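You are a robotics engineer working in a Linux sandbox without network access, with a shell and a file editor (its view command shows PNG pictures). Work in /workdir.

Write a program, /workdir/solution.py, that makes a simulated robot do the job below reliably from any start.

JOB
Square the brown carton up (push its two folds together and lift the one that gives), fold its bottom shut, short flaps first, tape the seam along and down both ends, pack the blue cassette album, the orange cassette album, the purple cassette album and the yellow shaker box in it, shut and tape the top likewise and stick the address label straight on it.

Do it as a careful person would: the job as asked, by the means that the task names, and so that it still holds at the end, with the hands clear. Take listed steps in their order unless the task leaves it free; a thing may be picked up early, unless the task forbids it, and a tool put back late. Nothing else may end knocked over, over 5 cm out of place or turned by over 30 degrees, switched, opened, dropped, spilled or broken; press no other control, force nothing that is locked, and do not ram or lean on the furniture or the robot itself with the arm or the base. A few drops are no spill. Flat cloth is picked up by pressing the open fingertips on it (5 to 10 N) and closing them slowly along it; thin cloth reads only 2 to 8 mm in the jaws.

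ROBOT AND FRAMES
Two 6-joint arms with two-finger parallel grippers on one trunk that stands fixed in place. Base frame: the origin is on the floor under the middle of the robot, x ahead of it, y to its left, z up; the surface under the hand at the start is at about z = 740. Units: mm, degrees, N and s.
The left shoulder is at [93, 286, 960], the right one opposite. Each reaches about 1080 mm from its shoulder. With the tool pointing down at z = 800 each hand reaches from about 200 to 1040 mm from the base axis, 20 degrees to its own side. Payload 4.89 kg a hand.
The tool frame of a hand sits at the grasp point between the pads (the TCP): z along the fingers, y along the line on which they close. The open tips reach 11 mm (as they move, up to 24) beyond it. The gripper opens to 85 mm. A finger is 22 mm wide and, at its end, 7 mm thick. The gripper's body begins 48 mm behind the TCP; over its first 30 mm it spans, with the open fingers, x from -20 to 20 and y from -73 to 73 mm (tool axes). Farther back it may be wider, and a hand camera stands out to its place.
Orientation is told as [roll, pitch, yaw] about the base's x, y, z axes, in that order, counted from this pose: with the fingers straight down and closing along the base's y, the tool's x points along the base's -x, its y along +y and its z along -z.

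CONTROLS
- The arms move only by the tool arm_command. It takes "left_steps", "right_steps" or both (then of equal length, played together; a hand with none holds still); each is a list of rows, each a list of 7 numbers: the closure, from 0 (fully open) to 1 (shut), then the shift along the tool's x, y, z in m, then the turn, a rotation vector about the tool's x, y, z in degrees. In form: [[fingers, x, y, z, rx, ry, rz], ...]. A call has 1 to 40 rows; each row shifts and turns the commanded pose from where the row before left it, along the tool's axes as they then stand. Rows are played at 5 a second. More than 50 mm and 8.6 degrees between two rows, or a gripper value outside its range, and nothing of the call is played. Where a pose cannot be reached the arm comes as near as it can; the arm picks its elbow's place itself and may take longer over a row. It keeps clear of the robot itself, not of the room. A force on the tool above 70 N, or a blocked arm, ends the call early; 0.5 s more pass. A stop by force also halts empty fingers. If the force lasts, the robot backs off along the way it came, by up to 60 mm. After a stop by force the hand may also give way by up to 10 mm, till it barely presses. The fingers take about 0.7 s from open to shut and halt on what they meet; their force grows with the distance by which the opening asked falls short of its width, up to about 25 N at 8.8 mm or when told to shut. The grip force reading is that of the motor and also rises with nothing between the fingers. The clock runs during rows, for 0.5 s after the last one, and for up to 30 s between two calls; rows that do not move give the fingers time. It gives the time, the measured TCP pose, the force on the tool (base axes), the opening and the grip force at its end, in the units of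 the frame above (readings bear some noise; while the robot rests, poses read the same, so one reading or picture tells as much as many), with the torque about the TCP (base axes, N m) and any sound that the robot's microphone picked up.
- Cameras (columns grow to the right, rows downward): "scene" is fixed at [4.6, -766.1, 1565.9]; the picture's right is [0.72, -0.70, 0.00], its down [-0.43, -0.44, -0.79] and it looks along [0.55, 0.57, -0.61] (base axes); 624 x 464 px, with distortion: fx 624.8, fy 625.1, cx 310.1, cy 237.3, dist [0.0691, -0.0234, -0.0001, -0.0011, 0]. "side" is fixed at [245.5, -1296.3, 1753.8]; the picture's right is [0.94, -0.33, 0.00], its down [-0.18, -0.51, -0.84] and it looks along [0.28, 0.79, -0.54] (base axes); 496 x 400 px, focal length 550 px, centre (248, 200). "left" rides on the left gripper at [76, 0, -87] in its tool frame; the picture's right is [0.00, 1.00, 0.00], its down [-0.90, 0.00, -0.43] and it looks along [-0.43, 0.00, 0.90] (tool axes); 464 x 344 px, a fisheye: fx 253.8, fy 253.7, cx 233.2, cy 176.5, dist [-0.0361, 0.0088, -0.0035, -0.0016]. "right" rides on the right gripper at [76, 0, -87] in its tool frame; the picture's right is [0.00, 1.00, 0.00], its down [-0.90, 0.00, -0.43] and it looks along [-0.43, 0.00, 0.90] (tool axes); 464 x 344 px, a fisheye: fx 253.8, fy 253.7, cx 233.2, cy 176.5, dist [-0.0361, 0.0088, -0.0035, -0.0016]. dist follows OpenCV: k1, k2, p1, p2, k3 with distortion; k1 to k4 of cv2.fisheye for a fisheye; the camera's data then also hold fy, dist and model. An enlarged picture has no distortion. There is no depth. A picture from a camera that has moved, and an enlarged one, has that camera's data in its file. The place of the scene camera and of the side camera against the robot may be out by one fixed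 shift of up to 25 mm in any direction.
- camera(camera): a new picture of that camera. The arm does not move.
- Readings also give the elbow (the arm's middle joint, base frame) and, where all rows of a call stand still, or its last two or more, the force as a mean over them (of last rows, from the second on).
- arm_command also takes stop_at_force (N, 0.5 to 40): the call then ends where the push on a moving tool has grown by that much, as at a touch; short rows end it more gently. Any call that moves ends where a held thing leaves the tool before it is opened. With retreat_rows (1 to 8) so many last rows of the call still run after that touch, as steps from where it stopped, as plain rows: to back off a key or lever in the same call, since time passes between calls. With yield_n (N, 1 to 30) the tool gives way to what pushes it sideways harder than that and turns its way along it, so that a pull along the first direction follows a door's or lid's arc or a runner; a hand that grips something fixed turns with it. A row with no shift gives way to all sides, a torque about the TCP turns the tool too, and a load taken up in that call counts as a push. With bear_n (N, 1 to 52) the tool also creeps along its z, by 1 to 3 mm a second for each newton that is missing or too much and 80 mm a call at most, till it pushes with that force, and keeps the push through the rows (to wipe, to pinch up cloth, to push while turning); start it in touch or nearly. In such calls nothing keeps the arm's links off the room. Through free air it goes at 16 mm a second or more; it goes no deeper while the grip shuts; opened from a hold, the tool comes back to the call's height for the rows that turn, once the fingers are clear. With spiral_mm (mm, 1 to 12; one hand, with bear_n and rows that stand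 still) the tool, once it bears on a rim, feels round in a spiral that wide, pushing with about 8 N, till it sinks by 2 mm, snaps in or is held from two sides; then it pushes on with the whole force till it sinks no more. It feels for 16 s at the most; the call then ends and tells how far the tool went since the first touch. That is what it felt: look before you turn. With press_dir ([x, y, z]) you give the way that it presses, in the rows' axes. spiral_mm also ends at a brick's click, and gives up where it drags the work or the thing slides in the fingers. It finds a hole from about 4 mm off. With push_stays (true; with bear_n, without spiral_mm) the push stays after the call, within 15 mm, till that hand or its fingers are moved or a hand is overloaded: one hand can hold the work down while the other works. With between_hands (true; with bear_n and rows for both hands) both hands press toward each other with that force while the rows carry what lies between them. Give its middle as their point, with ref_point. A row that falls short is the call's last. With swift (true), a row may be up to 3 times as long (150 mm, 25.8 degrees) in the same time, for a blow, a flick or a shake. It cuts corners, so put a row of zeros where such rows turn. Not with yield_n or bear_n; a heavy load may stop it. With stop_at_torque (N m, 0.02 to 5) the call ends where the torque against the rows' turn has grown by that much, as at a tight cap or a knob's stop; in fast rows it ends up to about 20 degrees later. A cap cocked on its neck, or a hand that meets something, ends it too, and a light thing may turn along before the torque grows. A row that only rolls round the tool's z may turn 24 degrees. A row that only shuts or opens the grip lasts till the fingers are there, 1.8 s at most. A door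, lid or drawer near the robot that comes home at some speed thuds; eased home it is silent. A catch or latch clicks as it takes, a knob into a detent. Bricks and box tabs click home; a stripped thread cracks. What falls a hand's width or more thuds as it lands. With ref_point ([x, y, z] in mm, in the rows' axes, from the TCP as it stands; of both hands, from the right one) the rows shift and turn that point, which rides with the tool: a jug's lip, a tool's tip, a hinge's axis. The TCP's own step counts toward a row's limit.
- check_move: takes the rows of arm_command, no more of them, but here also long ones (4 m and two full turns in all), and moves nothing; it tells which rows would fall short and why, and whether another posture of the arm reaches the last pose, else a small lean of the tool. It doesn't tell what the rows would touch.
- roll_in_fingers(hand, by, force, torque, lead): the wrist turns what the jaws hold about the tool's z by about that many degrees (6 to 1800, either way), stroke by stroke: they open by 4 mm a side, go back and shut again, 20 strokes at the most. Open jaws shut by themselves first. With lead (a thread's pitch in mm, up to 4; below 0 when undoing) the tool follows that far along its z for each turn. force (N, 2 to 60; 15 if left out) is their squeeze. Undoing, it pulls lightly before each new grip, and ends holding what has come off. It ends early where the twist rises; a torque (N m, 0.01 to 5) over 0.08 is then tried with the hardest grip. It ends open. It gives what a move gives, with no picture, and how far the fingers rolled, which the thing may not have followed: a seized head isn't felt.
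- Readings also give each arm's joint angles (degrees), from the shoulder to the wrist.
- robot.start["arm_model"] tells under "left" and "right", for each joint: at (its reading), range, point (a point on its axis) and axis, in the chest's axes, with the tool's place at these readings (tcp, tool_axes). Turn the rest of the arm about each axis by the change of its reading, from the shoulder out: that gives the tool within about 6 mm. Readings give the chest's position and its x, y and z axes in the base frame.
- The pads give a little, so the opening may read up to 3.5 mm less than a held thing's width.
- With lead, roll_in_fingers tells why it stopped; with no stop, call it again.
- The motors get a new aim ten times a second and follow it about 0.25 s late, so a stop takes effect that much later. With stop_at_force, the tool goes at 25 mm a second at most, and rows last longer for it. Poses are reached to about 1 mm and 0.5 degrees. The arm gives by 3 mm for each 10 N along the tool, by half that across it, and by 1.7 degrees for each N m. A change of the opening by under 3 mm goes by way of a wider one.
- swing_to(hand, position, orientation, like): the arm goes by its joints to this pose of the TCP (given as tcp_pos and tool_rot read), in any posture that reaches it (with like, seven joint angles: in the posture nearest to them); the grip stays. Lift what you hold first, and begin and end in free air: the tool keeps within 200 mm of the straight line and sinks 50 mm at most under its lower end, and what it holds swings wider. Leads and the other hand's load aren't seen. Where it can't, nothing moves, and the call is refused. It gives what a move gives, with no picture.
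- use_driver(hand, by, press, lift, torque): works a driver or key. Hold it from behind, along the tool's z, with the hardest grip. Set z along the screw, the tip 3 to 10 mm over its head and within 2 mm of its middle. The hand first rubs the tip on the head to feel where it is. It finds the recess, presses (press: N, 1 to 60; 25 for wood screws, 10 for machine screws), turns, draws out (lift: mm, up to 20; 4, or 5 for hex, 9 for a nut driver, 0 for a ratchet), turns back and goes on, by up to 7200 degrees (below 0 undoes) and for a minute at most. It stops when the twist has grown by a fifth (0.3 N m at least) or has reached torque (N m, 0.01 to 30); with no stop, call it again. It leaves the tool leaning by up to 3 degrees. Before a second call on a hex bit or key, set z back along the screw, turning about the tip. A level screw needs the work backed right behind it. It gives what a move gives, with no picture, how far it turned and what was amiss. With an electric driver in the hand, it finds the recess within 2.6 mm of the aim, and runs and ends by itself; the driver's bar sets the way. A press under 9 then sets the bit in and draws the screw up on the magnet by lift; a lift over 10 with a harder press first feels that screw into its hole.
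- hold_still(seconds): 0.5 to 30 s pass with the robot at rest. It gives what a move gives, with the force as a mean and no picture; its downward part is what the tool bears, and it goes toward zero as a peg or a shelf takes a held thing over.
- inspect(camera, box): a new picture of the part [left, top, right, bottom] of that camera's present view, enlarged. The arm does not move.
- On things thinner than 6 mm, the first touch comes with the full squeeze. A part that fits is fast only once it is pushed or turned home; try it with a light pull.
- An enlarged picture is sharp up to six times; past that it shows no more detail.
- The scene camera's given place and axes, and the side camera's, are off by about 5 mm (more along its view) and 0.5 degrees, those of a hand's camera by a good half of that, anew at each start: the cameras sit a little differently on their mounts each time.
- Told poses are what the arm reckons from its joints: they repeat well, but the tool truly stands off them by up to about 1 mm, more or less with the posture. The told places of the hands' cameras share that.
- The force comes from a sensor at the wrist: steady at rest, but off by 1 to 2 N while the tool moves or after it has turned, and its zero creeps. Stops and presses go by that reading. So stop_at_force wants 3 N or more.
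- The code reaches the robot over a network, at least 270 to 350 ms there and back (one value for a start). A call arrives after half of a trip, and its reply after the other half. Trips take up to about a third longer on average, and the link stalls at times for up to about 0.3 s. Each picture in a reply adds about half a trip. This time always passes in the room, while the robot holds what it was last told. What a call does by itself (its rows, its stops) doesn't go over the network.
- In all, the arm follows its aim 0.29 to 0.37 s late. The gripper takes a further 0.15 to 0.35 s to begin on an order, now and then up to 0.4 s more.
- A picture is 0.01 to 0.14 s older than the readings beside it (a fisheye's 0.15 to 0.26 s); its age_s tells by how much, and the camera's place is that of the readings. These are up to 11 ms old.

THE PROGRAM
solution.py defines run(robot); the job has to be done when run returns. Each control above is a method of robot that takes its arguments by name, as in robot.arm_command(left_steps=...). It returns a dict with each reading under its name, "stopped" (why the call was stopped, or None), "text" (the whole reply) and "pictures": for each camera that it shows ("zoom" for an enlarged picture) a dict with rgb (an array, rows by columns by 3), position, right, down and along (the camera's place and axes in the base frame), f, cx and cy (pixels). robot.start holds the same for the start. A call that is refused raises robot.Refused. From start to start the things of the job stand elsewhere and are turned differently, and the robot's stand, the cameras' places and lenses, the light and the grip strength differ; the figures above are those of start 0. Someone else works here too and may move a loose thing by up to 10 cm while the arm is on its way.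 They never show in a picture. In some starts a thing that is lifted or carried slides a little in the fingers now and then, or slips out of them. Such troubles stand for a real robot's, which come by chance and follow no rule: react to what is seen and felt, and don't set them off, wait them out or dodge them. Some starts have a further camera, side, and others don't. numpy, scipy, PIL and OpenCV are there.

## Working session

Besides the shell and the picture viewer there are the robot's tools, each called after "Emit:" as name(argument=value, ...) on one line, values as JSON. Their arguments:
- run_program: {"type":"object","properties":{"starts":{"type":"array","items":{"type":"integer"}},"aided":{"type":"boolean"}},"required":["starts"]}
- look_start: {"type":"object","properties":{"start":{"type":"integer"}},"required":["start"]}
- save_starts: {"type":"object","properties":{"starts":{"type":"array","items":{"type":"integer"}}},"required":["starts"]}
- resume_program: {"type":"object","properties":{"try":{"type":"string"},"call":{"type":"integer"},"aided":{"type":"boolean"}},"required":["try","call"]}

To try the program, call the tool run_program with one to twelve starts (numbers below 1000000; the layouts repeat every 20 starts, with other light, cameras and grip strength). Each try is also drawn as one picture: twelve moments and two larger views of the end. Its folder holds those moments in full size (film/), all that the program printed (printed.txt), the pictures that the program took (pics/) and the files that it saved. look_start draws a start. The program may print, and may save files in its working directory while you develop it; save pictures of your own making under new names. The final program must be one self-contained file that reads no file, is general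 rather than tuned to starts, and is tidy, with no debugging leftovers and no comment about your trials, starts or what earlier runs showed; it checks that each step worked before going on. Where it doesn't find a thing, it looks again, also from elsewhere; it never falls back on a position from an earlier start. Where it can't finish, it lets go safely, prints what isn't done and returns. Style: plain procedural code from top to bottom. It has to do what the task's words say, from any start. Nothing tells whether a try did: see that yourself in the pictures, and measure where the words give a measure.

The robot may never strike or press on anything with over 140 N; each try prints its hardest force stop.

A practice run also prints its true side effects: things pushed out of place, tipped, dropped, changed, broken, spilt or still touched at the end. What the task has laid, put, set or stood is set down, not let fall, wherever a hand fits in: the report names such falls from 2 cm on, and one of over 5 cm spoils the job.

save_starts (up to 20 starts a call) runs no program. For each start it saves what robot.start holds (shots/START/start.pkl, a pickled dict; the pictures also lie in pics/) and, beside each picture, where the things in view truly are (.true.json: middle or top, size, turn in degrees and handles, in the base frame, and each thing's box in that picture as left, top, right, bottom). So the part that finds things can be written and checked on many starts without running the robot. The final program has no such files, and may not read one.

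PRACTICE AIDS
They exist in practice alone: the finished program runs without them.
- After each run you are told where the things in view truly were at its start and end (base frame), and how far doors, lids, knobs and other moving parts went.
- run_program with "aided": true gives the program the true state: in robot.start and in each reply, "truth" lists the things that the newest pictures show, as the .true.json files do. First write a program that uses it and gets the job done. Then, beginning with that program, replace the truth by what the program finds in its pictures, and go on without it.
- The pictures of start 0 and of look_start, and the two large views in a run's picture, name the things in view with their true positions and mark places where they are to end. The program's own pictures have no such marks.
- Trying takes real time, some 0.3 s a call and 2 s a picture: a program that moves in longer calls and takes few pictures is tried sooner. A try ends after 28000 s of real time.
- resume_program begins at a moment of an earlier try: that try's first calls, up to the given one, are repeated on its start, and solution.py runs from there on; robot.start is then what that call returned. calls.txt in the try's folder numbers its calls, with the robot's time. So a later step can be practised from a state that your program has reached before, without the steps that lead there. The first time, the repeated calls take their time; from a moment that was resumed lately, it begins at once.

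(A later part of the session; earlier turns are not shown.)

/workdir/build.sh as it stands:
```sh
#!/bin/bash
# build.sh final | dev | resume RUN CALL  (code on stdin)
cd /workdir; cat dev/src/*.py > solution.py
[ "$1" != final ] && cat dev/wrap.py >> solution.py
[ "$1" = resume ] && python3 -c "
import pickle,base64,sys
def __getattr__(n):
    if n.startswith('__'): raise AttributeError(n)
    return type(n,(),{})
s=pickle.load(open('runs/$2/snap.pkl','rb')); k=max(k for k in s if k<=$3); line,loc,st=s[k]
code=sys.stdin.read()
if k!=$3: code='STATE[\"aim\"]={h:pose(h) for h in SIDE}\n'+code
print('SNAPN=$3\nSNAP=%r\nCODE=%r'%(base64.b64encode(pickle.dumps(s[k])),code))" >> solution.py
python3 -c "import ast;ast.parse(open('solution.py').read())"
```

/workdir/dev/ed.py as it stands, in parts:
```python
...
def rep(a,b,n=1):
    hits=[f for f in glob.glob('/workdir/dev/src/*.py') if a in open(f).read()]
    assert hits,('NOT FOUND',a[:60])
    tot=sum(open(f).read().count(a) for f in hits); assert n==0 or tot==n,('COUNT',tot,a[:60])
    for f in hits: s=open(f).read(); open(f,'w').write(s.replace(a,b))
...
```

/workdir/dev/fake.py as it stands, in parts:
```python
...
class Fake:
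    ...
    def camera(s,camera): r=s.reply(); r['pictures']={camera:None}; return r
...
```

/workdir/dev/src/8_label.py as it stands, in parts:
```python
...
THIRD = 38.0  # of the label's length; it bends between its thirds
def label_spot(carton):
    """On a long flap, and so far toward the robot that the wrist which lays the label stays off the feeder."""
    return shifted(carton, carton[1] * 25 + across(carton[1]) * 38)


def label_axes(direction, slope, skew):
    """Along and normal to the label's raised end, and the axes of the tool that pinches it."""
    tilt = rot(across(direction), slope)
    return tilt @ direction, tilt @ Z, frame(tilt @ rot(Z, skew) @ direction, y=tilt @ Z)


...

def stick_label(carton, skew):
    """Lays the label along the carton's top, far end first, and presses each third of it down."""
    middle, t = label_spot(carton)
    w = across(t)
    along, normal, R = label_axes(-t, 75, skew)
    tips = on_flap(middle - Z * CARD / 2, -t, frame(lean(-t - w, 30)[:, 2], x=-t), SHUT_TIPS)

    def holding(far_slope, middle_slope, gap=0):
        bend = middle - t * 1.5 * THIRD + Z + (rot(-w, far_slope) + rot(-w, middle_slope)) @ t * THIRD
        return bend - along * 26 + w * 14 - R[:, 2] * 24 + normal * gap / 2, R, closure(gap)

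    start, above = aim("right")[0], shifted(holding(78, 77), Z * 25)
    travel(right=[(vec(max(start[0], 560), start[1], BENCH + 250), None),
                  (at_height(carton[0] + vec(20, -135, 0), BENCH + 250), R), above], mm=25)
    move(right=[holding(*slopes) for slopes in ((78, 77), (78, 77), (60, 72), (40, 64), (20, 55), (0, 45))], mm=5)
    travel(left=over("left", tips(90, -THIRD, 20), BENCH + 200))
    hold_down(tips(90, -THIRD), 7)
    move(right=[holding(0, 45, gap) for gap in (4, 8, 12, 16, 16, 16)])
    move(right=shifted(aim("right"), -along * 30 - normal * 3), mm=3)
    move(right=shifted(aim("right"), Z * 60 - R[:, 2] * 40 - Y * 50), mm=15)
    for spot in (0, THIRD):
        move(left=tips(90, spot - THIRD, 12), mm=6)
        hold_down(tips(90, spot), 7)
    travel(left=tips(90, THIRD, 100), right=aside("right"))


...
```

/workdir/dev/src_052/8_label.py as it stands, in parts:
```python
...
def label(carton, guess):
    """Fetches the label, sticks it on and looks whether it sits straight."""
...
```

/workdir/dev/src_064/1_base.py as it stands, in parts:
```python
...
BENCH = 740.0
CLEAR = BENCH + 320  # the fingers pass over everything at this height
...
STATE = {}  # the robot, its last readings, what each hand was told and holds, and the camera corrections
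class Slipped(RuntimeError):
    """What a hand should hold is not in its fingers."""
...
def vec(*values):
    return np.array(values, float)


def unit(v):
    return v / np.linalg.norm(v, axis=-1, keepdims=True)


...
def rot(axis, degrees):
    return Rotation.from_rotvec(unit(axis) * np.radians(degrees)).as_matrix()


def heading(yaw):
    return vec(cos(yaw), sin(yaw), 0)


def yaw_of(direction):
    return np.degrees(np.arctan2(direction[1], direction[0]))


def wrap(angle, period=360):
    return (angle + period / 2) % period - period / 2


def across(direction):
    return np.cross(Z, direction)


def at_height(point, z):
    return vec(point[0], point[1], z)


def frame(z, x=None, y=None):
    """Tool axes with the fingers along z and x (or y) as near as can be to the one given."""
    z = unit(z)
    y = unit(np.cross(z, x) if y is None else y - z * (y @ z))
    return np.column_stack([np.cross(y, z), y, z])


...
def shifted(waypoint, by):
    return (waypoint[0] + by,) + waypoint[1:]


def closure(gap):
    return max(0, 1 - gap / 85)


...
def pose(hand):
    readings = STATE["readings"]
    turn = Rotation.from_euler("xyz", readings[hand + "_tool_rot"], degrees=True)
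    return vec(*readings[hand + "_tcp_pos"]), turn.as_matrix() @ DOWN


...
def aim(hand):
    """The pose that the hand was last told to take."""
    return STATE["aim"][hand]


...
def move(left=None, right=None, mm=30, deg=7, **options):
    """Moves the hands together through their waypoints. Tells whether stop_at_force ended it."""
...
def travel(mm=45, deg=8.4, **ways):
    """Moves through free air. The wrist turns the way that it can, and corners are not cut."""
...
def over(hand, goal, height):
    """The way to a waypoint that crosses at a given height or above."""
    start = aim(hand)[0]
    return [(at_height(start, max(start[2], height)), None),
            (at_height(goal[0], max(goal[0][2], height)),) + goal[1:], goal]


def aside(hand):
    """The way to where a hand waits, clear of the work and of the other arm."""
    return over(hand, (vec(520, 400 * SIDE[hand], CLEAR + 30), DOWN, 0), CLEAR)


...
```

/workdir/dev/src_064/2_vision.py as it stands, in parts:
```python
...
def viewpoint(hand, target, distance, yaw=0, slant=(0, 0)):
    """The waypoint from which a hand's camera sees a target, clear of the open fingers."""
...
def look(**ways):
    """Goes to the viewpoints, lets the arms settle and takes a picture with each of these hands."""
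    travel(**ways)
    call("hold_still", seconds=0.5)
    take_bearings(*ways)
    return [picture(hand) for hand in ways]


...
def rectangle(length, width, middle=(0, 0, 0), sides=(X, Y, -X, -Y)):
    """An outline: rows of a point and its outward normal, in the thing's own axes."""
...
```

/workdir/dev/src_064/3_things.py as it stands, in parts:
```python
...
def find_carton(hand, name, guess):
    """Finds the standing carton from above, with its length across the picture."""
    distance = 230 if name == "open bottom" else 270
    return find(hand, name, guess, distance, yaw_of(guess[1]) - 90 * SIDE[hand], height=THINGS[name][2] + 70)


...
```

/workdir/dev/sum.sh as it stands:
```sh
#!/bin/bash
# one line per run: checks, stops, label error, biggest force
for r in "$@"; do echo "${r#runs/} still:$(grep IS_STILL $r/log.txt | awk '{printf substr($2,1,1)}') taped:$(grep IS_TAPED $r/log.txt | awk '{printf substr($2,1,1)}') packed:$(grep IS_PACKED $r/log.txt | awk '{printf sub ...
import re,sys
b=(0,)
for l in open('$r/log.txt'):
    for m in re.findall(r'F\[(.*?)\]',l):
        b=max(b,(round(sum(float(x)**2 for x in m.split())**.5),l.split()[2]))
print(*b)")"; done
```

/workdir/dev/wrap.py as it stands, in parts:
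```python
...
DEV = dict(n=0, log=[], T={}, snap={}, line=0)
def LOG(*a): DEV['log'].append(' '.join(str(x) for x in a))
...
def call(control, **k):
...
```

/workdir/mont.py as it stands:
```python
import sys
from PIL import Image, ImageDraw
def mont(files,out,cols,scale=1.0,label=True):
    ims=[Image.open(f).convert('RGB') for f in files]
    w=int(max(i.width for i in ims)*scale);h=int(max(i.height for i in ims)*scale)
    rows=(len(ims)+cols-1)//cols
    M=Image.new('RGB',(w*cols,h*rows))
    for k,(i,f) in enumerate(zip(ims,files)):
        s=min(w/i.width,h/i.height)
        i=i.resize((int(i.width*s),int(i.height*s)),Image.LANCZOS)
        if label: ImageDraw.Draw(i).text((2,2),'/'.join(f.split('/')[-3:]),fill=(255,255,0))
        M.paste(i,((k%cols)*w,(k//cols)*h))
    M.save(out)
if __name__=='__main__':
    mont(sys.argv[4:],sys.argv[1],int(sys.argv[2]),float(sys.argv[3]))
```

```bash
cd /workdir; bash dev/sum.sh runs/074_* runs/070_* runs/064_* 2>/dev/null | cut -c1-170; for r in runs/074_*; do grep open_carton $r/log.txt | sed -n 4,5p | grep -o 'F\[[^]]*\]' | tr '\n' ' '; echo; done; ls runs/074_start123
```

```text
074_start110 still:TTTTTTFT taped:TT packed:TTTT none: left:110@steady:1031<tape_seam:1056,275@steady:1031<tape_seam:1056,  ok [587.7  71.7] 151.8 s0.45 q1.00   maxF:34 o
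074_start122 still:TTTTTTFT taped:TT packed:TTTT none:bluealbum, left:99@steady:1031<tape_seam:1056,272@steady:1031<tape_seam:1056,  ok [594.8  41.1] 153.7 s0.41 q1.00   
074_start123 still:TTTTTTT taped:TT packed:TTTT none: left:111@steady:1031<tape_seam:1056,  ok [597.   29.3] 155.7 s0.43 q1.00   maxF:32 open_carton:711<square_up:737
074_start124 still:TTTTTTTT taped:TT packed:TTFTT none: left:215@pick_item:1241<pack:1294,  ok [588.8  -9.2] 151.8 s0.49 q1.00   maxF:32 open_carton:711<square_up:737
074_start125 still:TTTTTTT taped:TT packed:TTTT none: left:97@steady:1031<tape_seam:1056,266@steady:1031<tape_seam:1056,  ok [591.8  31.6] 156.6 s0.42 q1.00   maxF:34 ope
074_start126 still:TTTTTTFT taped:TT packed:TTTT none: left:120@steady:1031<tape_seam:1056,289@steady:1031<tape_seam:1056,  ok [592.7 -16.7] 153.0 s0.50 q1.00   maxF:30 o
070_start108 still:TTTTTTFT taped:TT packed:TTTT none: left:  ok [513.7  48.7] 153.4 s0.49 q1.00   maxF:34 open_carton:700<square_up:723
070_start109 still:TTTTTTTT taped:TT packed:TTTT none: left:97@steady:1017<tape_seam:1042,287@steady:1017<tape_seam:1042,  ok [520.2  40.4] 151.5 s0.52 q1.00   maxF:32 op
070_start110 still: taped: packed: none: left:  maxF:32 open_carton:700<square_up:723
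070_start113 still:TTTTTTFT taped:TT packed:TTTT none: left:262@steady:1017<tape_seam:1042,  ok [517.2  49.5] 155.1 s0.49 q1.00   maxF:33 open_carton:700<square_up:723
070_start114 still:TTTTTTFT taped:TT packed:TTTT none: left:110@steady:1017<tape_seam:1042,276@steady:1017<tape_seam:1042,  ok [594.7 -17.3] 152.1 s0.48 q1.00   maxF:29 o
070_start116 still:TTTTTTT taped:TT packed:TTTT none: left:109@steady:1017<tape_seam:1042,274@steady:1017<tape_seam:1042,  ok [569.   55.5] 151.8 s0.46 q1.00   maxF:28 op
070_start119 still:TTTTTTT taped:TT packed:TTTT none: left:105@steady:1017<tape_seam:1042,269@steady:1017<tape_seam:1042,  ok [515.4  44.2] 153.0 s0.50 q1.00   maxF:34 op
070_start121 still:TTTTTTFT taped:TT packed:TTTT none: left:108@steady:1017<tape_seam:1042,278@steady:1017<tape_seam:1042,  ok [519.7 -21.4] 151.3 s0.51 q1.00   maxF:31 o
064_start62 still:TTTTTTFT taped:TT packed:TTTT none: left:97@steady:1017<tape_seam:1042,263@steady:1017<tape_seam:1042,  ok [614.1  28.2] 153.8 s0.46 q1.00   maxF:30 ope
064_start64 still:TTTTTTFT taped:TT packed:TTTT none: left:108@steady:1017<tape_seam:1042,275@steady:1017<tape_seam:1042,  ok [611.5 -21.4] 152.3 s0.50 q1.00   maxF:31 op
064_start67 still:TTTTTTFT taped:TT packed:TTTT none: left:96@steady:1017<tape_seam:1042,261@steady:1017<tape_seam:1042,  ok [611.3  58.7] 151.1 s0.48 q1.00   maxF:30 ope
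064_start70 still:TTTTTTFT taped:TT packed:TTTT none: left:  ok [617.5  56.2] 151.1 s0.44 q1.00   maxF:29 open_carton:700<square_up:723
064_start71 still:TTTTTTT taped:TT packed:TTTT none: left:120@steady:1017<tape_seam:1042,288@steady:1017<tape_seam:1042,  ok [538.3  28. ] 152.2 s0.51 q1.00   maxF:35 ope
064_start75 still:TTTTFTTT taped:TT packed:TTTT none:purplealbum, left:96@steady:1017<tape_seam:1042,278@steady:1017<tape_seam:1042,  ok [586.3  11. ] 152.2 s0.48 q1.00  
064_start76 still:TTTTTTTFT taped:TT packed:TTTT none: left:117@steady:1017<tape_seam:1042,305@steady:1017<tape_seam:1042,  ok [595.7  47.3] 154.0 s0.45 q1.00   maxF:29 o
064_start77 still:TTTTTTFT taped:TT packed:TTTT none: left:121@steady:1017<tape_seam:1042,287@steady:1017<tape_seam:1042,  ok [539.9  40.6] 155.0 s0.50 q1.00   maxF:33 op
064_start78 still:TTTTTTFT taped:TT packed:TTTT none: left:95@steady:1017<tape_seam:1042,263@steady:1017<tape_seam:1042,  ok [614.6   0.5] 149.8 s0.48 q1.00   maxF:31 ope
064_start79 still:TTTTTTFT taped:TT packed:TTTT none: left:107@steady:1017<tape_seam:1042,276@steady:1017<tape_seam:1042,  ok [532.6  41.1] 152.9 s0.47 q1.00   maxF:31 op
064_start81 still:TTTTTTFT taped:TT packed:TTTT none: left:107@steady:1017<tape_seam:1042,274@steady:1017<tape_seam:1042,  ok [536.8 -30.6] 154.0 s0.53 q1.00   maxF:32 op
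F[ 0.6 34.3  0.3] F[ -2.1 -32.5   4.9] F[ 0.9 12.4 -2.5] F[ -0.4 -10.1   2.7] 
F[ 1.  30.4  2.2] F[ -4.1 -31.9   4.7] F[-0.9  8.5 -0.1] F[-1.  -8.7  1.3] 
F[ 0.8 31.6  1. ] F[ -0.1 -30.7   4.5] F[ 0.6 10.5 -0.9] F[-0.1 -8.2  1.9] 
F[ 2.7 31.6  0.1] F[ -1.1 -28.7   2.1] F[ 2.3 12.7 -0.8] F[ 0.7 -7.6  1.6] 
F[ 5.4 31.6  2.2] F[ -7.9 -33.    6. ] F[ 3.3 12.   0.7] F[ -2.2 -10.3   2.4] 
F[-0.5 28.8  0.2] F[  1.4 -29.4   4.8] F[-0.2  8.9 -0.3] F[ 0.1 -7.8  1.8] 
bench.png
calls.txt
film
film.png
keep.pkl
log.txt
pics
printed.txt
snap.pkl
solution.py
trace.pkl
```

```bash
cd /workdir && grep -n -E "label" runs/074_start125/log.txt | tail -42 | cut -d: -f2- | cut -c1-170; for r in runs/074_* runs/070_*; do echo "$(grep 'LOC label' $r/log.txt | tail -1| cut -c4-60) | $(grep 'LOC stuck' $r/log.txt | tail -1 | cut -c19-50) | $(grep 'LOC shut top' $r/log.txt | tail -1 | cut -c16-50)"; done
```

```text
   LOC label ok [ 551.8 -242.9] 0.9 s0.42 q0.99  
== after call 303 line 1413 ['put_label_on:1378']
304 814s put_label_on:1378 l[ 520  400 1091] F[0.6 0.4 0.5] o85.3 g0
305 818s find:547<pick_label:1327 r[ 607 -243  938] F[2.4 4.5 1.1] o85.3 g0
307 pic right find:547<pick_label:1327
   LOC label ok [ 552.  -242.8] 0.9 s0.42 q1.00  
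308 826s pick_label:1336<put_label_on:1379 r[ 492 -281  867] F[ 0.4  0.9 -0.8] o34.3 g0
309 pic right is_still_there:563<pick_label:1338
310 831s pick_label:1338<put_label_on:1379 r[ 511 -280  825] F[ 1.  -0.6 -0.1] o34.3 g0
311 833s pick_label:1340<put_label_on:1379 r[ 512 -281  844] F[0.7 0.1 0. ] o34.3 g0
312 835s pick_label:1341<put_label_on:1379 r[ 512 -281  844] F[1.1 0.1 0.2] o0.3 g33
313 838s pick_label:1342<put_label_on:1379 r[ 486 -282  875] F[ 0.8 -0.2 -0.1] o0.3 g33
314 841s pick_label:1343<put_label_on:1379 r[ 485 -282  965] F[ 0.3  0.3 -0.5] o0.3 g33
318 852s put_label_on:1381 l[ 521  400 1090] F[0.3 0.2 0.2] o85.3 g0
319 858s stick_label:1361<put_label_on:1382 r[599 -17 973] F[ 0.3 -0.2 -0.7] o0.3 g34
320 864s stick_label:1363<put_label_on:1382 r[558   5 901] F[ 0.1 -1.1  0.2] o0.3 g33
321 870s stick_label:1364<put_label_on:1382 l[634  17 887] F[0.9 1.3 2.2] o0.0 g30
322 872s hold_down:839<stick_label:1365 l[635  16 879] F[0.9 1.4 2.1] o0.0 g29
323 873s hold_down:841<stick_label:1365 l[635  16 867] F[0.1 1.6 5.4] o0.0 g30
326 878s stick_label:1366<put_label_on:1382 r[564   2 902] F[-0.2 -0.2 -0.4] o16.0 g0
327 881s stick_label:1367<put_label_on:1382 r[555   7 931] F[ 0.4 -0.6 -0.9] o16.0 g0
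328 884s stick_label:1368<put_label_on:1382 r[ 535  -74 1003] F[ 0.5 -0.4 -0.1] o16.0 g0
329 886s stick_label:1370<put_label_on:1382 l[634  16 880] F[1.1 1.2 1.9] o0.0 g30
330 888s hold_down:839<stick_label:1371 l[601  33 880] F[1.  1.4 2.1] o0.0 g30
331 889s hold_down:841<stick_label:1371 l[600  33 866] F[0.4 1.3 2.6] o0.0 g30
336 896s stick_label:1370<put_label_on:1382 l[601  33 879] F[1.1 1.1 2.2] o0.0 g29
337 898s hold_down:839<stick_label:1371 l[567  51 880] F[0.7 1.  1.8] o0.0 g30
338 900s hold_down:841<stick_label:1371 l[567  51 866] F[0.3 1.2 2.6] o0.0 g30
343 911s stick_label:1372<put_label_on:1382 l[567  51 968] F[0.6 1.2 2. ] o0.0 g30 r[ 522 -399 1089] F[3.3 4.1 1.3] o85.3 g0
   LOC stuck label ok [591.8  31.6] 156.6 s0.42 q1.00  
LOC label ok [ 576.4 -169.5] 0.8 s0.41 q0.99   |  ok [587.7  71.7] 151.8 s0.45 q1 |  ok [627.2  93. ] 151.9 s0.83 q0.82
LOC label ok [ 557.7 -251.6] 3.0 s0.44 q1.00   |  ok [594.8  41.1] 153.7 s0.41 q1 |  ok [632.1  62. ] 152.3 s0.86 q1.00
LOC label ok [ 615.6 -228.6] 1.4 s0.49 q0.99   |  ok [597.   29.3] 155.7 s0.43 q1 |  ok [632.7  51.1] 152.0 s0.78 q0.75
LOC label ok [ 559.6 -271. ] -1.6 s0.49 q1.00   |  ok [588.8  -9.2] 151.8 s0.49 q1 |  ok [627.5  13.8] 152.3 s0.77 q0.68
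LOC label ok [ 552.  -242.8] 0.9 s0.42 q1.00   |  ok [591.8  31.6] 156.6 s0.42 q1 |  ok [628.4  52.9] 152.5 s0.85 q0.88
LOC label ok [ 571.5 -322.8] 2.1 s0.50 q1.00   |  ok [592.7 -16.7] 153.0 s0.50 q1 |  ok [630.7   3.5] 151.8 s0.80 q0.78
LOC label ok [ 406.5 -173.5] 0.6 s0.44 q1.00   |  ok [513.7  48.7] 153.4 s0.49 q1 |  ok [552.   69.2] 151.5 s0.81 q0.72
LOC label ok [ 469.2 -246. ] -4.8 s0.44 q1.00   |  ok [520.2  40.4] 151.5 s0.52 q1 |  ok [558.7  63.4] 152.1 s0.74 q0.62
LOC label ok [ 575.8 -169.4] 0.9 s0.41 q0.98   |  | 
LOC label ok [ 430.7 -218.2] -3.2 s0.44 q0.99   |  ok [517.2  49.5] 155.1 s0.49 q1 |  ok [553.6  71.3] 151.8 s0.78 q0.82
LOC label ok [ 613. -344.] 0.3 s0.42 q1.00   |  ok [594.7 -17.3] 152.1 s0.48 q1 |  ok [631.8   4.7] 152.4 s0.82 q0.82
LOC label ok [ 505.  -218.2] 1.6 s0.43 q1.00   |  ok [569.   55.5] 151.8 s0.46 q1 |  ok [607.8  80.2] 151.9 s0.80 q0.81
LOC label ok [ 415. -183.] -0.3 s0.43 q1.00   |  ok [515.4  44.2] 153.0 s0.50 q1 |  ok [553.7  68.2] 152.9 s0.79 q1.00
LOC label ok [ 420.2 -384.8] -3.2 s0.46 q1.00   |  ok [519.7 -21.4] 151.3 s0.51 q1 |  ok [555.6   2.5] 151.4 s0.77 q0.68
```

```bash
cd /workdir && cat dev/src/2_vision.py dev/src/3_things.py
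```

```text
# ---------------------------------------------------------------- seeing with the hand cameras

CAMERA_PLACE = vec(76, 0, -87)
CAMERA_AXES = np.column_stack([Y, vec(-cos(25.5), 0, -sin(25.5)), vec(-sin(25.5), 0, cos(25.5))])
# hue, tolerance of the hue, least saturation
COLOURS = {"brown": (33, 15, 0.25), "red": (5, 15, 0.3), "orange": (25, 10, 0.55),
           "yellow": (48, 12, 0.45), "blue": (218, 17, 0.38), "purple": (277, 28, 0.2)}


def viewpoint(hand, target, distance, yaw=0, slant=(0, 0)):
    """The waypoint from which a hand's camera sees a target, clear of the open fingers."""
    outward = unit(at_height(target - SHOULDER[hand], 0))
    for extra in np.arange(0, 1.2, 0.05):
        sight = unit(vec(slant[0], slant[1], -1) + outward * extra)
        right = heading(yaw + 90)
        right = unit(right - sight * (right @ sight))
        along = rot(right, -12) @ sight
        R = np.column_stack([right, np.cross(along, right), along]) @ CAMERA_AXES.T
        p = target - sight * distance - R @ CAMERA_PLACE
        if np.linalg.norm(wrist(hand, p, R)) < REACH:
            break
    return p, R, 0


def picture(hand):
    pic = dict(call("camera", camera=hand)["pictures"][hand], hand=hand)
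    pic["axes"] = np.column_stack([pic["right"], pic["down"], pic["along"]])
    pic["smooth"] = cv2.GaussianBlur(np.float32(pic["rgb"]) / 255, (0, 0), 0.8)
    return pic


def look(**ways):
    """Goes to the viewpoints, lets the arms settle and takes a picture with each of these hands."""
    travel(**ways)
    call("hold_still", seconds=0.5)
    take_bearings(*ways)
    return [picture(hand) for hand in ways]


def camera_pose(pic, mount=None):
    """Place and axes of a picture's camera, corrected for how it sits on its mount."""
    mount = STATE["mount"][pic["hand"]] if mount is None else mount
    turn = Rotation.from_rotvec(np.radians(mount[3:])).as_matrix()
    return pic["position"] + pic["axes"] @ mount[:3], pic["axes"] @ turn


def sample(pic, image, points):
    """An image's values at a grid of points, and which of these are in view beside the fingers."""
    place, axes = camera_pose(pic)
    x, y, z = np.moveaxis((points - place) @ axes, -1, 0)
    radius = np.hypot(x, y) + 1e-9
    angle = np.minimum(np.arctan2(radius, z), 1.3)
    scale = angle * np.polyval([*pic["dist"][::-1], 1], angle ** 2) / radius
    x, y = x * scale, y * scale
    u, v = np.float32(pic["cx"] + pic["f"] * x), np.float32(pic["cy"] + pic["fy"] * y)
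    seen = (u > 2) & (u < image.shape[1] - 3) & (v > 2) & (angle < 1) & (y < np.where(abs(x) < 0.26, 0.5, 0.13))
    return cv2.remap(image, u, v, cv2.INTER_LINEAR), seen


def level_grid(middle, half, step):
    """A level square of points, with rows along x and columns along y."""
    ticks = np.arange(-(half // step), half // step + 1) * step
    return middle + ticks[:, None, None] * X + ticks[None, :, None] * Y


def features(pic, height):
    """Sight lines (camera axes) and descriptors of the details in a picture, as seen from above."""
    place, axes = camera_pose(pic)
    grid = level_grid(place + axes[:, 2] * (height - place[2]) / axes[2, 2], 330, 0.8)
    image, _ = sample(pic, cv2.cvtColor(np.uint8(pic["rgb"]), cv2.COLOR_RGB2GRAY), grid)
    keys, descriptors = cv2.SIFT_create(contrastThreshold=0.02).detectAndCompute(image, None)
    require(len(keys) > 10, "a picture shows nothing")
    pixels = np.array([(key.pt[1] - 0.25, key.pt[0] - 0.25, 0) for key in keys])
    return unit((grid[0, 0] + pixels * 0.8 - place) @ axes), descriptors


def calibrate(pics):
    """Finds how both cameras sit on their mounts: sight lines to the same detail have to meet."""
    found = [features(pic, BENCH + 70) for pic in pics]
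    matches = []
    for i in range(len(pics)):
        for j in range(i):
            for best, second in cv2.BFMatcher().knnMatch(found[i][1], found[j][1], k=2):
                if best.distance < 0.75 * second.distance:
                    matches.append((i, j, found[i][0][best.queryIdx], found[j][0][best.trainIdx]))
    first, second, lines1, lines2 = map(np.array, zip(*matches))

    def misses(mounts):
        poses = [camera_pose(pic, mounts[:6] if pic["hand"] == "left" else mounts[6:]) for pic in pics]
        places, axes = map(np.array, zip(*poses))
        u, v = np.einsum("nij,nj->ni", axes[first], lines1), np.einsum("nij,nj->ni", axes[second], lines2)
        normal, base = np.cross(u, v), places[second] - places[first]
        size = np.linalg.norm(normal, axis=1) + 1e-9
        far1, far2 = ((np.cross(base, line) * normal).sum(1) / size ** 2 for line in (v, u))
        pixels = (base * normal).sum(1) / size / (np.hypot(far1, far2) + 1e-9) * pics[0]["f"]
        height = places[first, 2] + u[:, 2] * far1
        return pixels, (np.minimum(far1, far2) > 150) & (height > BENCH - 40) & (height < BENCH + 310)

    mounts, spread = np.zeros(12), np.tile([2.5, 2.5, 6, 0.25, 0.25, 0.25], 2)
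    pixels, usable = misses(mounts)
    usable &= abs(pixels) < 8
    for scale in (2, 0.5):
        mounts = least_squares(lambda m: np.r_[misses(m)[0][usable], 0.4 * m / spread],
                               mounts, loss="cauchy", f_scale=scale).x
    STATE["mount"] = {"left": mounts[:6], "right": mounts[6:]}


def likeness(pic, colour):
    """How well each pixel matches a colour, from 0 to 1."""
    if colour == "white":
        return pic["smooth"].min(2)
    hue, saturation, value = cv2.split(cv2.cvtColor(pic["smooth"], cv2.COLOR_RGB2HSV))
    middle, tolerance, least = COLOURS[colour]
    match = np.clip((tolerance - abs(wrap(hue - middle))) / 4, 0, 1) * np.clip((saturation - least) / 0.1, 0, 1)
    return np.float32(match * (np.clip(value / 0.1 - 0.5, 0, 1) if colour == "brown" else value))


def rectangle(length, width, middle=(0, 0, 0), sides=(X, Y, -X, -Y)):
    """An outline: rows of a point and its outward normal, in the thing's own axes."""
    half = vec(length, width, 0) / 2
    rows = []
    for normal in sides:
        count = int(np.clip(abs(half @ across(normal)) / 2, 12, 30))
        rows += [np.r_[middle + half * (normal + across(normal) * s), normal] for s in np.linspace(-0.88, 0.88, count)]
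    return np.array(rows)


def circle(radius, middle):
    return np.array([np.r_[middle + heading(yaw) * radius, heading(yaw)] for yaw in range(0, 360, 8)])


def search(pics, colour, outline, around, reach, yaws):
    """The rough place at which an outline best encloses a colour, and a score from 0 to 1."""
    step = 3
    radius = int(np.linalg.norm(outline[:, :2], axis=1).max() / step) + 5
    grid = level_grid(around, reach + radius * step, step)
    views = [sample(pic, likeness(pic, colour), grid) for pic in pics]
    like = sum(value * seen for value, seen in views) / np.maximum(sum(seen * 1 for _, seen in views), 1)
    like = cv2.GaussianBlur(np.float32(like), (0, 0), 0.8)
    outside = np.linalg.norm(grid - around, axis=2) > reach
    best = (-np.inf, around, X)
    for yaw in yaws:
        kernel = np.zeros((2 * radius + 1, 2 * radius + 1), np.float32)
        for offset in (-9, -5, 5, 9):
            points = (outline[:, :3] + offset * outline[:, 3:]) @ rot(Z, yaw).T
            cells = np.int32(np.round(points[:, :2] / step)) + radius
            np.add.at(kernel, tuple(cells.T), -np.sign(offset) / (2 * len(outline)))
        score = cv2.filter2D(like, -1, kernel, borderType=cv2.BORDER_CONSTANT) - outside
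        cell = np.unravel_index(score.argmax(), score.shape)
        if score[cell] > best[0]:
            best = (score[cell], grid[cell], heading(yaw))
    return best[1:], best[0]


def fit(pics, outline, place):
    """Draws an outline onto the edges near it. Gives the place and the share that lies on an edge."""
    point, yaw = place[0], yaw_of(place[1])
    points, normals = outline[:, :3], outline[:, 3:]
    effect = np.tile(np.column_stack([normals[:, :2], np.cross(points, normals)[:, 2]]), (len(pics), 1))
    for span in (7, 5, 4, 4):
        offsets = np.arange(-span, span + 0.1, 0.25)
        grid = point + (points[:, None] + offsets[:, None] * normals[:, None]) @ rot(Z, yaw).T
        views = [sample(pic, cv2.cvtColor(pic["smooth"], cv2.COLOR_RGB2Lab), grid) for pic in pics]
        colours = cv2.GaussianBlur(np.vstack([value for value, _ in views]), (13, 1), 2.5)
        seen = np.vstack([seen for _, seen in views]).all(1)
        strength = np.linalg.norm(np.gradient(colours, 0.25, axis=1), axis=2)
        edge, clear = offsets[strength.argmax(1)], seen & (strength.max(1) > 1)
        change = np.zeros(3)
        for scale in (span, span / 2, span / 4, span / 4):
            weight = clear / (1 + ((edge - effect @ change) / scale) ** 2)
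            change = np.linalg.solve(effect.T * weight @ effect + np.diag([0.1, 0.1, 100]), effect.T * weight @ edge)
        point, yaw = point + rot(Z, yaw) @ vec(*change[:2], 0), yaw + np.degrees(change[2])
    on_edge = clear & (abs(edge - effect @ change) < 2.5)
    return (point, heading(yaw)), on_edge.sum() / max(seen.sum(), 0.7 * len(outline))


def best_fit(pics, outline, place, along, aside):
    """The best of the fits that begin at some offsets along and across a place."""
    starts = [shifted(place, place[1] * a + across(place[1]) * b) for a in along for b in aside]
    return max((fit(pics, outline, start) for start in starts), key=lambda fitted: fitted[1])


def within(points, place, length, width):
    """Which points lie in a level rectangle."""
    offset = points - place[0]
    return (abs(offset @ place[1]) < length / 2) & (abs(offset @ across(place[1])) < width / 2)


def bare_bench(pics, grid, ring):
    """Which points of a grid have the colour that prevails in a ring of it, in enough pictures."""
    votes, views = 0, 0
    for pic in pics:
        rgb, seen = sample(pic, np.log(pic["smooth"] + 0.03), grid)
        if (seen & ring).sum() < 0.2 * ring.sum():
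            continue
        tint = cv2.GaussianBlur(rgb @ vec(-0.7, -0.3, 1), (0, 0), 1)
        bench = seen & ring & (tint > np.percentile(tint[seen & ring], 60))
        tint -= np.median(tint[bench])
        light = rgb[..., 1] - np.median(rgb[bench, 1])
        votes = votes + (seen & (tint > -0.13) & (tint < 0.25) & (light > -0.8))
        views = views + seen
    return cv2.medianBlur(np.uint8(votes > 0.3 * views), 5) > 0


# ---------------------------------------------------------------- finding the things

LENGTH, WIDTH, WALL, FLAP, CARD = 230.0, 154.0, 96.0, 79.0, 3.6  # the carton, inside
FOLD = (LENGTH + WIDTH) / 2  # from the middle of the flat carton to each fold
TOP = rectangle(LENGTH + 2 * CARD, WIDTH + 2 * CARD)
HELD_TOP = rectangle(LENGTH + 2 * CARD, WIDTH + 2 * CARD, sides=(Y, -X, -Y))  # the left hand hides the near end
TRAY = BENCH + 4
HUB = vec(129, 27.5, 25)  # middle of the roll's upper face; the gun's axes start in its handle, x to the head
HUB_RADIUS = 37.0
ALBUM, FALLEN = (112, 38, 72), " on its side"
ITEMS = {"blue album": ALBUM, "orange album": ALBUM, "purple album": ALBUM, "yellow shaker": (52, 52, 68)}
ITEMS.update({name + FALLEN: (length, height, width) for name, (length, width, height) in ITEMS.items()})
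# colour, outline, its height, the angle after which it repeats
THINGS = {
    "flat carton": ("brown", np.vstack([rectangle(380, 254), rectangle(387, WALL, sides=(X, -X))]), BENCH + 8, 180),
    "opened carton": ("brown", rectangle(LENGTH, WALL + 2 * FLAP, sides=(X, Y, -Y)), BENCH + 142, 180),
    "open bottom": ("brown", TOP, BENCH + 254, 180),
    "held bottom": ("brown", HELD_TOP, BENCH + 176, 180),
    "shut bottom": ("brown", TOP, BENCH + 176, 180),
    "open top": ("brown", TOP, BENCH + 177, 180),
    "held top": ("brown", HELD_TOP, BENCH + 100, 180),
    "shut top": ("brown", TOP, BENCH + 100, 180),
    "label": ("white", rectangle(114, 76, sides=(Y, -X, -Y)), TRAY + 75, 360),
    "stuck label": ("white", rectangle(114, 76), BENCH + 100, 180),
    "tape gun": ("red", np.vstack([rectangle(130, 23, (6, 0, -10)), circle(HUB_RADIUS, HUB - 17 * Z)]), TRAY + 46, 360),
    **{name: (name.split()[0], rectangle(length, width), TRAY + height, 90 if length == width else 180)
       for name, (length, width, height) in ITEMS.items()},
}


def apart(a, b):
    return np.linalg.norm((a[0] - b[0])[:2])


def locate(pics, name, guess, reach=200, turn=180):
    """The place of a thing within reach and turn of a guess, or None if the pictures don't show it."""
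    colour, outline, height, period = THINGS[name]
    turn = min(turn, period / 2)
    yaws = yaw_of(guess[1]) + np.arange(-turn, turn + 1, 3)
    place, score = search(pics, colour, outline, at_height(guess[0], height), reach, yaws)
    offsets = (0, -10, 10, -20, 20) if FALLEN in name else (0,)  # the dark band on an album's face misleads the search
    place, share = best_fit(pics, outline, place, (0,), offsets)
    if colour == "brown":
        return place if score + share > 1.05 else None
    return place if score > 0.12 and share > (0.81 if name in ITEMS and len(pics) == 1 else 0.72) else None


def find(hand, name, guess, distance, yaw=0, turn=180, height=CLEAR):
    """Looks for a thing, from higher up and from other sides if need be, till it is seen from close by."""
    others = [(0, (0.3, 0)), (170, (0, 0)), (0, (0, 0.3)), (120, (0.2, 0.4)), (280, (0.2, 0))]
    farther, slant = 0, (0, 0)
    for _ in range(10):
        sight = slant[0], slant[1] * SIDE[hand]  # always from the inner side, which keeps the arm over the bench
        view = viewpoint(hand, at_height(guess[0], THINGS[name][2]), distance + farther, yaw, sight)
        place = locate(look(**{hand: over(hand, view, height)}), name, guess, 200 + farther, turn)
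        if place and not farther and apart(place, guess) < 35:
            return place
        if place:
            guess, farther, slant = place, 0, (0, 0)
        elif others:
            farther, slant = others.pop(0)
        else:
            break
    raise Missing(f"the {name} was not found")


def is_still_there(hand, name, place, before):
    """A last look from where the hand hovers, unless the thing was found at the same place before."""
    if before and apart(place, before) < 3:
        return True
    seen, share = fit([picture(hand)], THINGS[name][1], place)
    return share > (0.9 if "album" in name else 0.8) and apart(seen, place) < 4


def find_carton(hand, name, guess):
    """Finds the standing carton from above, with its length across the picture."""
    distance = 230 if name == "open bottom" else 270
    return find(hand, name, guess, distance, yaw_of(guess[1]) - 90 * SIDE[hand], height=THINGS[name][2] + 70)


def survey():
    """Looks over the bench from several sides. Gives the things' places and a map of the bare bench."""
    pics = look(**{hand: viewpoint(hand, vec(570, 260 * side, BENCH), 520) for hand, side in SIDE.items()})
    (middle, _), _ = search(pics, *THINGS["flat carton"][:2], vec(600, 0, BENCH + 8), 300, range(-135, -44, 5))
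    for yaw, ahead, inward in ((75, 0, 0), (20, 0, 0.5), (-20, 0.5, 0), (-70, 0.1, -0.1)):
        views = {hand: viewpoint(hand, middle + vec(50, 290 * side, 20), 350, yaw * side, (ahead, -inward * side))
                 for hand, side in SIDE.items()}
        pics += look(**views)
    calibrate(pics)
    guesses = {name: (middle + vec(50, 380, 0), X) for name in PACKING}
    guesses.update({"flat carton": (middle, -Y), "label": (middle + vec(-60, -300, 0), X),
                    "tape gun": (middle + vec(-70, -440, 0), X)})
    places = {name: locate(pics, name, guess, 330, 60 if name == "label" else 180) or guess
              for name, guess in guesses.items()}
    return places, map_bench(pics, places)


def map_bench(pics, places):
    """A grid over the bench, the room around each of its points, and the x of the bench's near edge."""
    carton = places["flat carton"]
    grid = level_grid(carton[0], 450, 2)
    covered = within(grid, carton, 396, 280)
    free = bare_bench(pics, grid, within(grid, carton, 500, 340) & ~within(grid, carton, 410, 280)) | covered
    free = cv2.morphologyEx(np.uint8(free), cv2.MORPH_CLOSE, np.ones((5, 5), np.uint8))
    free[within(grid, places["label"], 150, 130) | within(grid, places["blue album"], 150, 50)] = 0
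    free = cv2.morphologyEx(free, cv2.MORPH_OPEN, np.ones((15, 15), np.uint8))
    edge = np.argmax(free[:, covered.any(0)].mean(1) > 0.8)
    free[:edge + 6] = 1
    inside, outside = (cv2.distanceTransform(area, cv2.DIST_L2, 5) for area in (free, 1 - free))
    return grid, 2 * (inside - outside) - (2.0 * free - 1), grid[edge, 0, 0]


def room(bench, points):
    """The least distance from each row of points to anything that stands on the bench."""
    grid, distances, _ = bench
    cells = np.clip(np.int32(np.round((points - grid[0, 0])[..., :2] / 2)), 0, len(grid) - 1)
    return distances[cells[..., 0], cells[..., 1]].min(-1)
```

```bash
cd /workdir && cp -r dev/src dev/src_074 && python3 - <<'E'
import sys; sys.path.insert(0,'dev')
from ed import *
rep('''def stick_label(carton, skew):''','''def see_label(bend, along, normal):
    """Looks at the hanging label. Gives the hand's offset from its upper bend and the axes that set it straight."""
    ahead, axes = unit(at_height(normal, 0)), frame(normal, x=along)
    for distance in (250, 300):
        view = viewpoint("left", bend + along * THIRD / 2, distance, yaw_of(ahead), ahead * 250 / distance)
        pic = look(left=over("left", view, CLEAR))[0]
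        travel(left=aside("left"))
        pic.update(position=(pic["position"] - bend) @ axes, axes=axes.T @ pic["axes"])  # as if the label lay level
        fits = [fit([pic], HANGING, (heading(yaw) * 26 - X * 26, heading(yaw))) for yaw in (0, -6, 6, -12, 12, -18, 18)]
        (offset, direction), share = max(fits, key=lambda fitted: fitted[1])
        if share > 0.7:
            (p, R), back = aim("right"), rot(normal, -yaw_of(direction))
            return back @ (p - bend - axes @ offset), back @ R
    raise Slipped("the label is not seen in the fingers")


def stick_label(carton, skew):''')
rep('''thirds

''','''thirds
HANGING = rectangle(2 * THIRD, 76, (THIRD, 0, 0), (X, Y, -Y))  # its outline below the pinched third

''')
rep('''    along, normal, R = label_axes(-t, 75, skew)
''','''    along, normal, R = label_axes(-t, 75, skew)
    pinch = w * 14 - along * 26 - R[:, 2] * 24
''')
rep("return bend - along * 26 + w * 14 - R[:, 2] * 24 + normal * gap / 2, R, closure(gap)","return bend + pinch + normal * gap / 2, R, closure(gap)")
rep('''R), above], mm=25)
''','''R), above], mm=25)
    pinch, R = see_label(above[0] - pinch, along, normal)
''')
E
cat >> dev/wrap.py <<'E'
_fit = fit
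def fit(pics, outline, place):
    r = _fit(pics, outline, place)
    if outline is HANGING: LOG('   HANG', r[0][0][:2], '%.1f q%.2f' % (yaw_of(r[0][1]), r[1]))
    return r
E
./build.sh resume 074_start125 318 <<'E'
stick_label(carton, skew)
carton = find_carton("left", "shut top", carton)
stuck = find_carton("left", "stuck label", label_spot(carton))
print([l for l in DEV['log'] if 'HANG' in l], yaw_of(stuck[1])-yaw_of(carton[1]), stuck[0]-label_spot(carton)[0])
E
head -12 dev/src/8_label.py
```

```text
# ---------------------------------------------------------------- the label

THIRD = 38.0  # of the label's length; it bends between its thirds
HANGING = rectangle(2 * THIRD, 76, (THIRD, 0, 0), (X, Y, -Y))  # its outline below the pinched third


def label_spot(carton):
    """On a long flap, and so far toward the robot that the wrist which lays the label stays off the feeder."""
    return shifted(carton, carton[1] * 25 + across(carton[1]) * 38)


def label_axes(direction, slope, skew):
```

Emit:
resume_program(try="074_start125", call=318)

```text
start 125: the program ran to its end; ended at 932 s after 33 calls; force stops 0; side effects: none; picture: runs/075_start125/film.png
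truly, at the start (base frame, mm): brown carton middle [626.0, 129.0, 742.0], turned -100.0 degrees; blue cassette album middle [620.0, 421.0, 780.0], turned 14.0 degrees; brown carton inside top [584.0, 136.0, 821.0], turned -100.0 degrees; orange cassette album middle [599.0, 492.0, 780.0], turned 16.0 degrees; purple cassette album middle [579.0, 563.0, 780.0], turned 18.0 degrees; yellow shaker box middle [651.0, 349.0, 778.0], turned 20.0 degrees; address label middle [552.0, -242.0, 819.0], turned -89.0 degrees; brown carton back wall middle [600.0, -24.0, 751.0], turned to 178.0 degrees (shut 90.0, open 0.0); brown carton back bottom flap middle [513.0, -9.0, 751.0], turned to 0.0 degrees (shut 90.0, open 0.0); label feeder middle [578.0, -242.0, 781.0], turned -89.0 degrees; brown carton back top flap middle [686.0, -39.0, 751.0], turned to 0.0 degrees (shut 90.0, open 0.0); order tray middle [609.0, 459.0, 746.0], turned 16.0 degrees; brown carton front bottom flap middle [539.0, 143.0, 742.0], turned to 0.0 degrees (shut 90.0, open 0.0); brown carton left wall middle [632.0, 166.0, 748.0], turned to 2.0 degrees (shut 90.0, open 0.0); brown carton left bottom flap middle [549.0, 180.0, 748.0], turned to 0.0 degrees (shut 90.0, open 0.0); brown carton front top flap middle [712.0, 114.0, 742.0], turned to 0.0 degrees (shut 90.0, open 0.0)
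truly, at the end (base frame, mm): brown carton middle [594.0, -18.0, 790.0], turned 152.0 degrees; blue cassette album middle [701.0, 7.0, 783.0], turned 62.0 degrees; orange cassette album middle [547.0, 85.0, 783.0], turned 63.0 degrees; purple cassette album middle [604.0, 52.0, 781.0], turned 63.0 degrees; yellow shaker box middle [656.0, 39.0, 780.0], turned 63.0 degrees; address label middle [574.0, 35.0, 840.0], turned -107.0 degrees; brown carton back top flap middle [647.0, 89.0, 838.0], turned to 89.8 degrees (shut 90.0, open 0.0); brown carton front top flap middle [612.0, 17.0, 838.0], turned to 89.8 degrees (shut 90.0, open 0.0); brown carton right top flap middle [561.0, 89.0, 834.0], turned to 89.7 degrees (shut 90.0, open 0.0); brown carton left top flap middle [698.0, 17.0, 834.0], turned to 89.7 degrees (shut 90.0, open 0.0); brown carton back wall middle [665.0, 124.0, 790.0], turned to 91.0 degrees (shut 90.0, open 0.0); brown carton right wall middle [526.0, 107.0, 790.0], turned to 89.0 degrees (shut 90.0, open 0.0); brown carton left wall middle [733.0, -1.0, 790.0], turned to 89.0 degrees (shut 90.0, open 0.0); brown carton back bottom flap middle [647.0, 89.0, 742.0], turned to 90.0 degrees (shut 90.0, open 0.0); brown carton front bottom flap middle [612.0, 17.0, 742.0], turned to 90.0 degrees (shut 90.0, open 0.0); brown carton left bottom flap middle [698.0, 17.0, 745.0], turned to 89.7 degrees (shut 90.0, open 0.0)
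truly, parts that move: brown carton back wall turns from 90 (shut) to 0 (open) degrees: 178 at the start, 54.7 to 178 on the way, 91 at the end; brown carton back bottom flap turns from 90 (shut) to 0 (open) degrees: 0 at the start, -0.2 to 90.3 on the way, 90 at the end; brown carton back top flap turns from 90 (shut) to 0 (open) degrees: 0 at the start, -0.9 to 90.3 on the way, 89.8 at the end; brown carton front bottom flap turns from 90 (shut) to 0 (open) degrees: 0 at the start, -7.3 to 90.2 on the way, 90 at the end; brown carton left wall turns from 90 (shut) to 0 (open) degrees: 2 at the start, 2 to 125.3 on the way, 89 at the end; brown carton left bottom flap turns from 90 (shut) to 0 (open) degrees: 0 at the start, -0.6 to 90.2 on the way, 89.7 at the end; brown carton front top flap turns from 90 (shut) to 0 (open) degrees: 0 at the start, -1.7 to 90.3 on the way, 89.8 at the end; brown carton left top flap turns from 90 (shut) to 0 (open) degrees: 0 at the start, -0.8 to 90.4 on the way, 89.7 at the end
['   HANG [14.   1.4] -3.3 q0.74', '   HANG [12.  1.] -2.7 q0.72', '   HANG [13.8  1.2] -2.8 q0.72', '   HANG [ 7.6 -7.8] -29.7 q0.49', '   HANG [10.7 -2.7] 17.4 q0.47', '   HANG [ 7.2 -5.5] -34.3 q0.42', '   HANG [10.4 -6.5] 56.7 q0.26'] 10.949511215116956 [-16.    3.9   0. ]
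calls 351 clock 931.3
```

```bash
cd /workdir && ls runs/075_start125/pics | head; f=$(ls runs/075_start125/pics/*left.png | head -1); python3 mont.py /tmp/m.png 1 2 $f
```

```text
372_left.json
372_left.png
400_left.json
400_left.png
403_left.json
403_left.png
```

View /tmp/m.png

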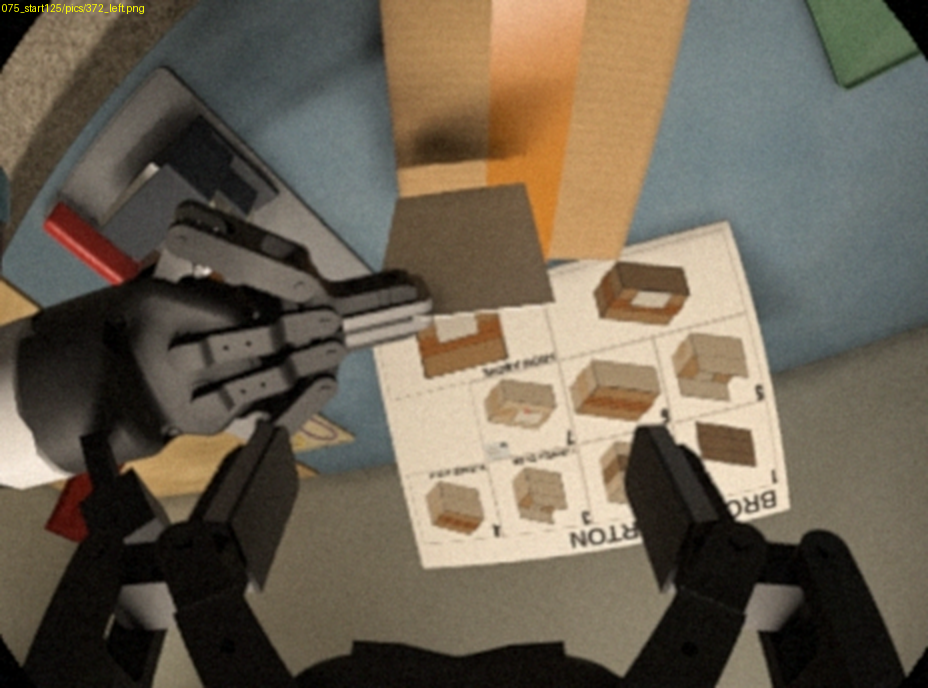

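```bash
cd /workdir && cp dev/src/8_label.py dev/label_see_attempt.py && cp dev/src_074/8_label.py dev/src/8_label.py && python3 - <<'E'
s=open('dev/wrap.py').read(); open('dev/wrap.py','w').write(s[:s.index('_fit = fit')])
E
./build.sh resume 074_start125 318 <<'E'
def tr(tag):
    for cam in ('scene','right'):
        r=STATE['robot'].camera(camera=cam)
        T=[t for t in r['truth'] if t['name']=='address label']
        if T: break
    p,R=pose('right')
    print(tag,[(t['yaw'],t['centre'],R.T@(vec(*t['centre'])-p)) for t in T], T if tag=='start' else '')
middle, t = label_spot(carton)
w = across(t)
along, normal, R = label_axes(-t, 75, skew)
globals().update(locals())
def holding(far_slope, middle_slope, gap=0):
    bend = middle - t * 1.5 * THIRD + Z + (rot(-w, far_slope) + rot(-w, middle_slope)) @ t * THIRD
    return bend - along * 26 + w * 14 - R[:, 2] * 24 + normal * gap / 2, R, closure(gap)
tr('start'); print(yaw_of(w))
start, above = aim("right")[0], shifted(holding(78, 77), Z * 25)
travel(right=[(vec(max(start[0], 560), start[1], BENCH + 250), None),(at_height(carton[0] + vec(20, -135, 0), BENCH + 250), R), above], mm=25)
tr('above'); call('hold_still',seconds=10); tr('10s')
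for s in ((78, 77), (60, 72), (40, 64), (20, 55), (0, 45)):
    move(right=holding(*s),mm=5); tr(s)
E
```

```text
(no output)
```

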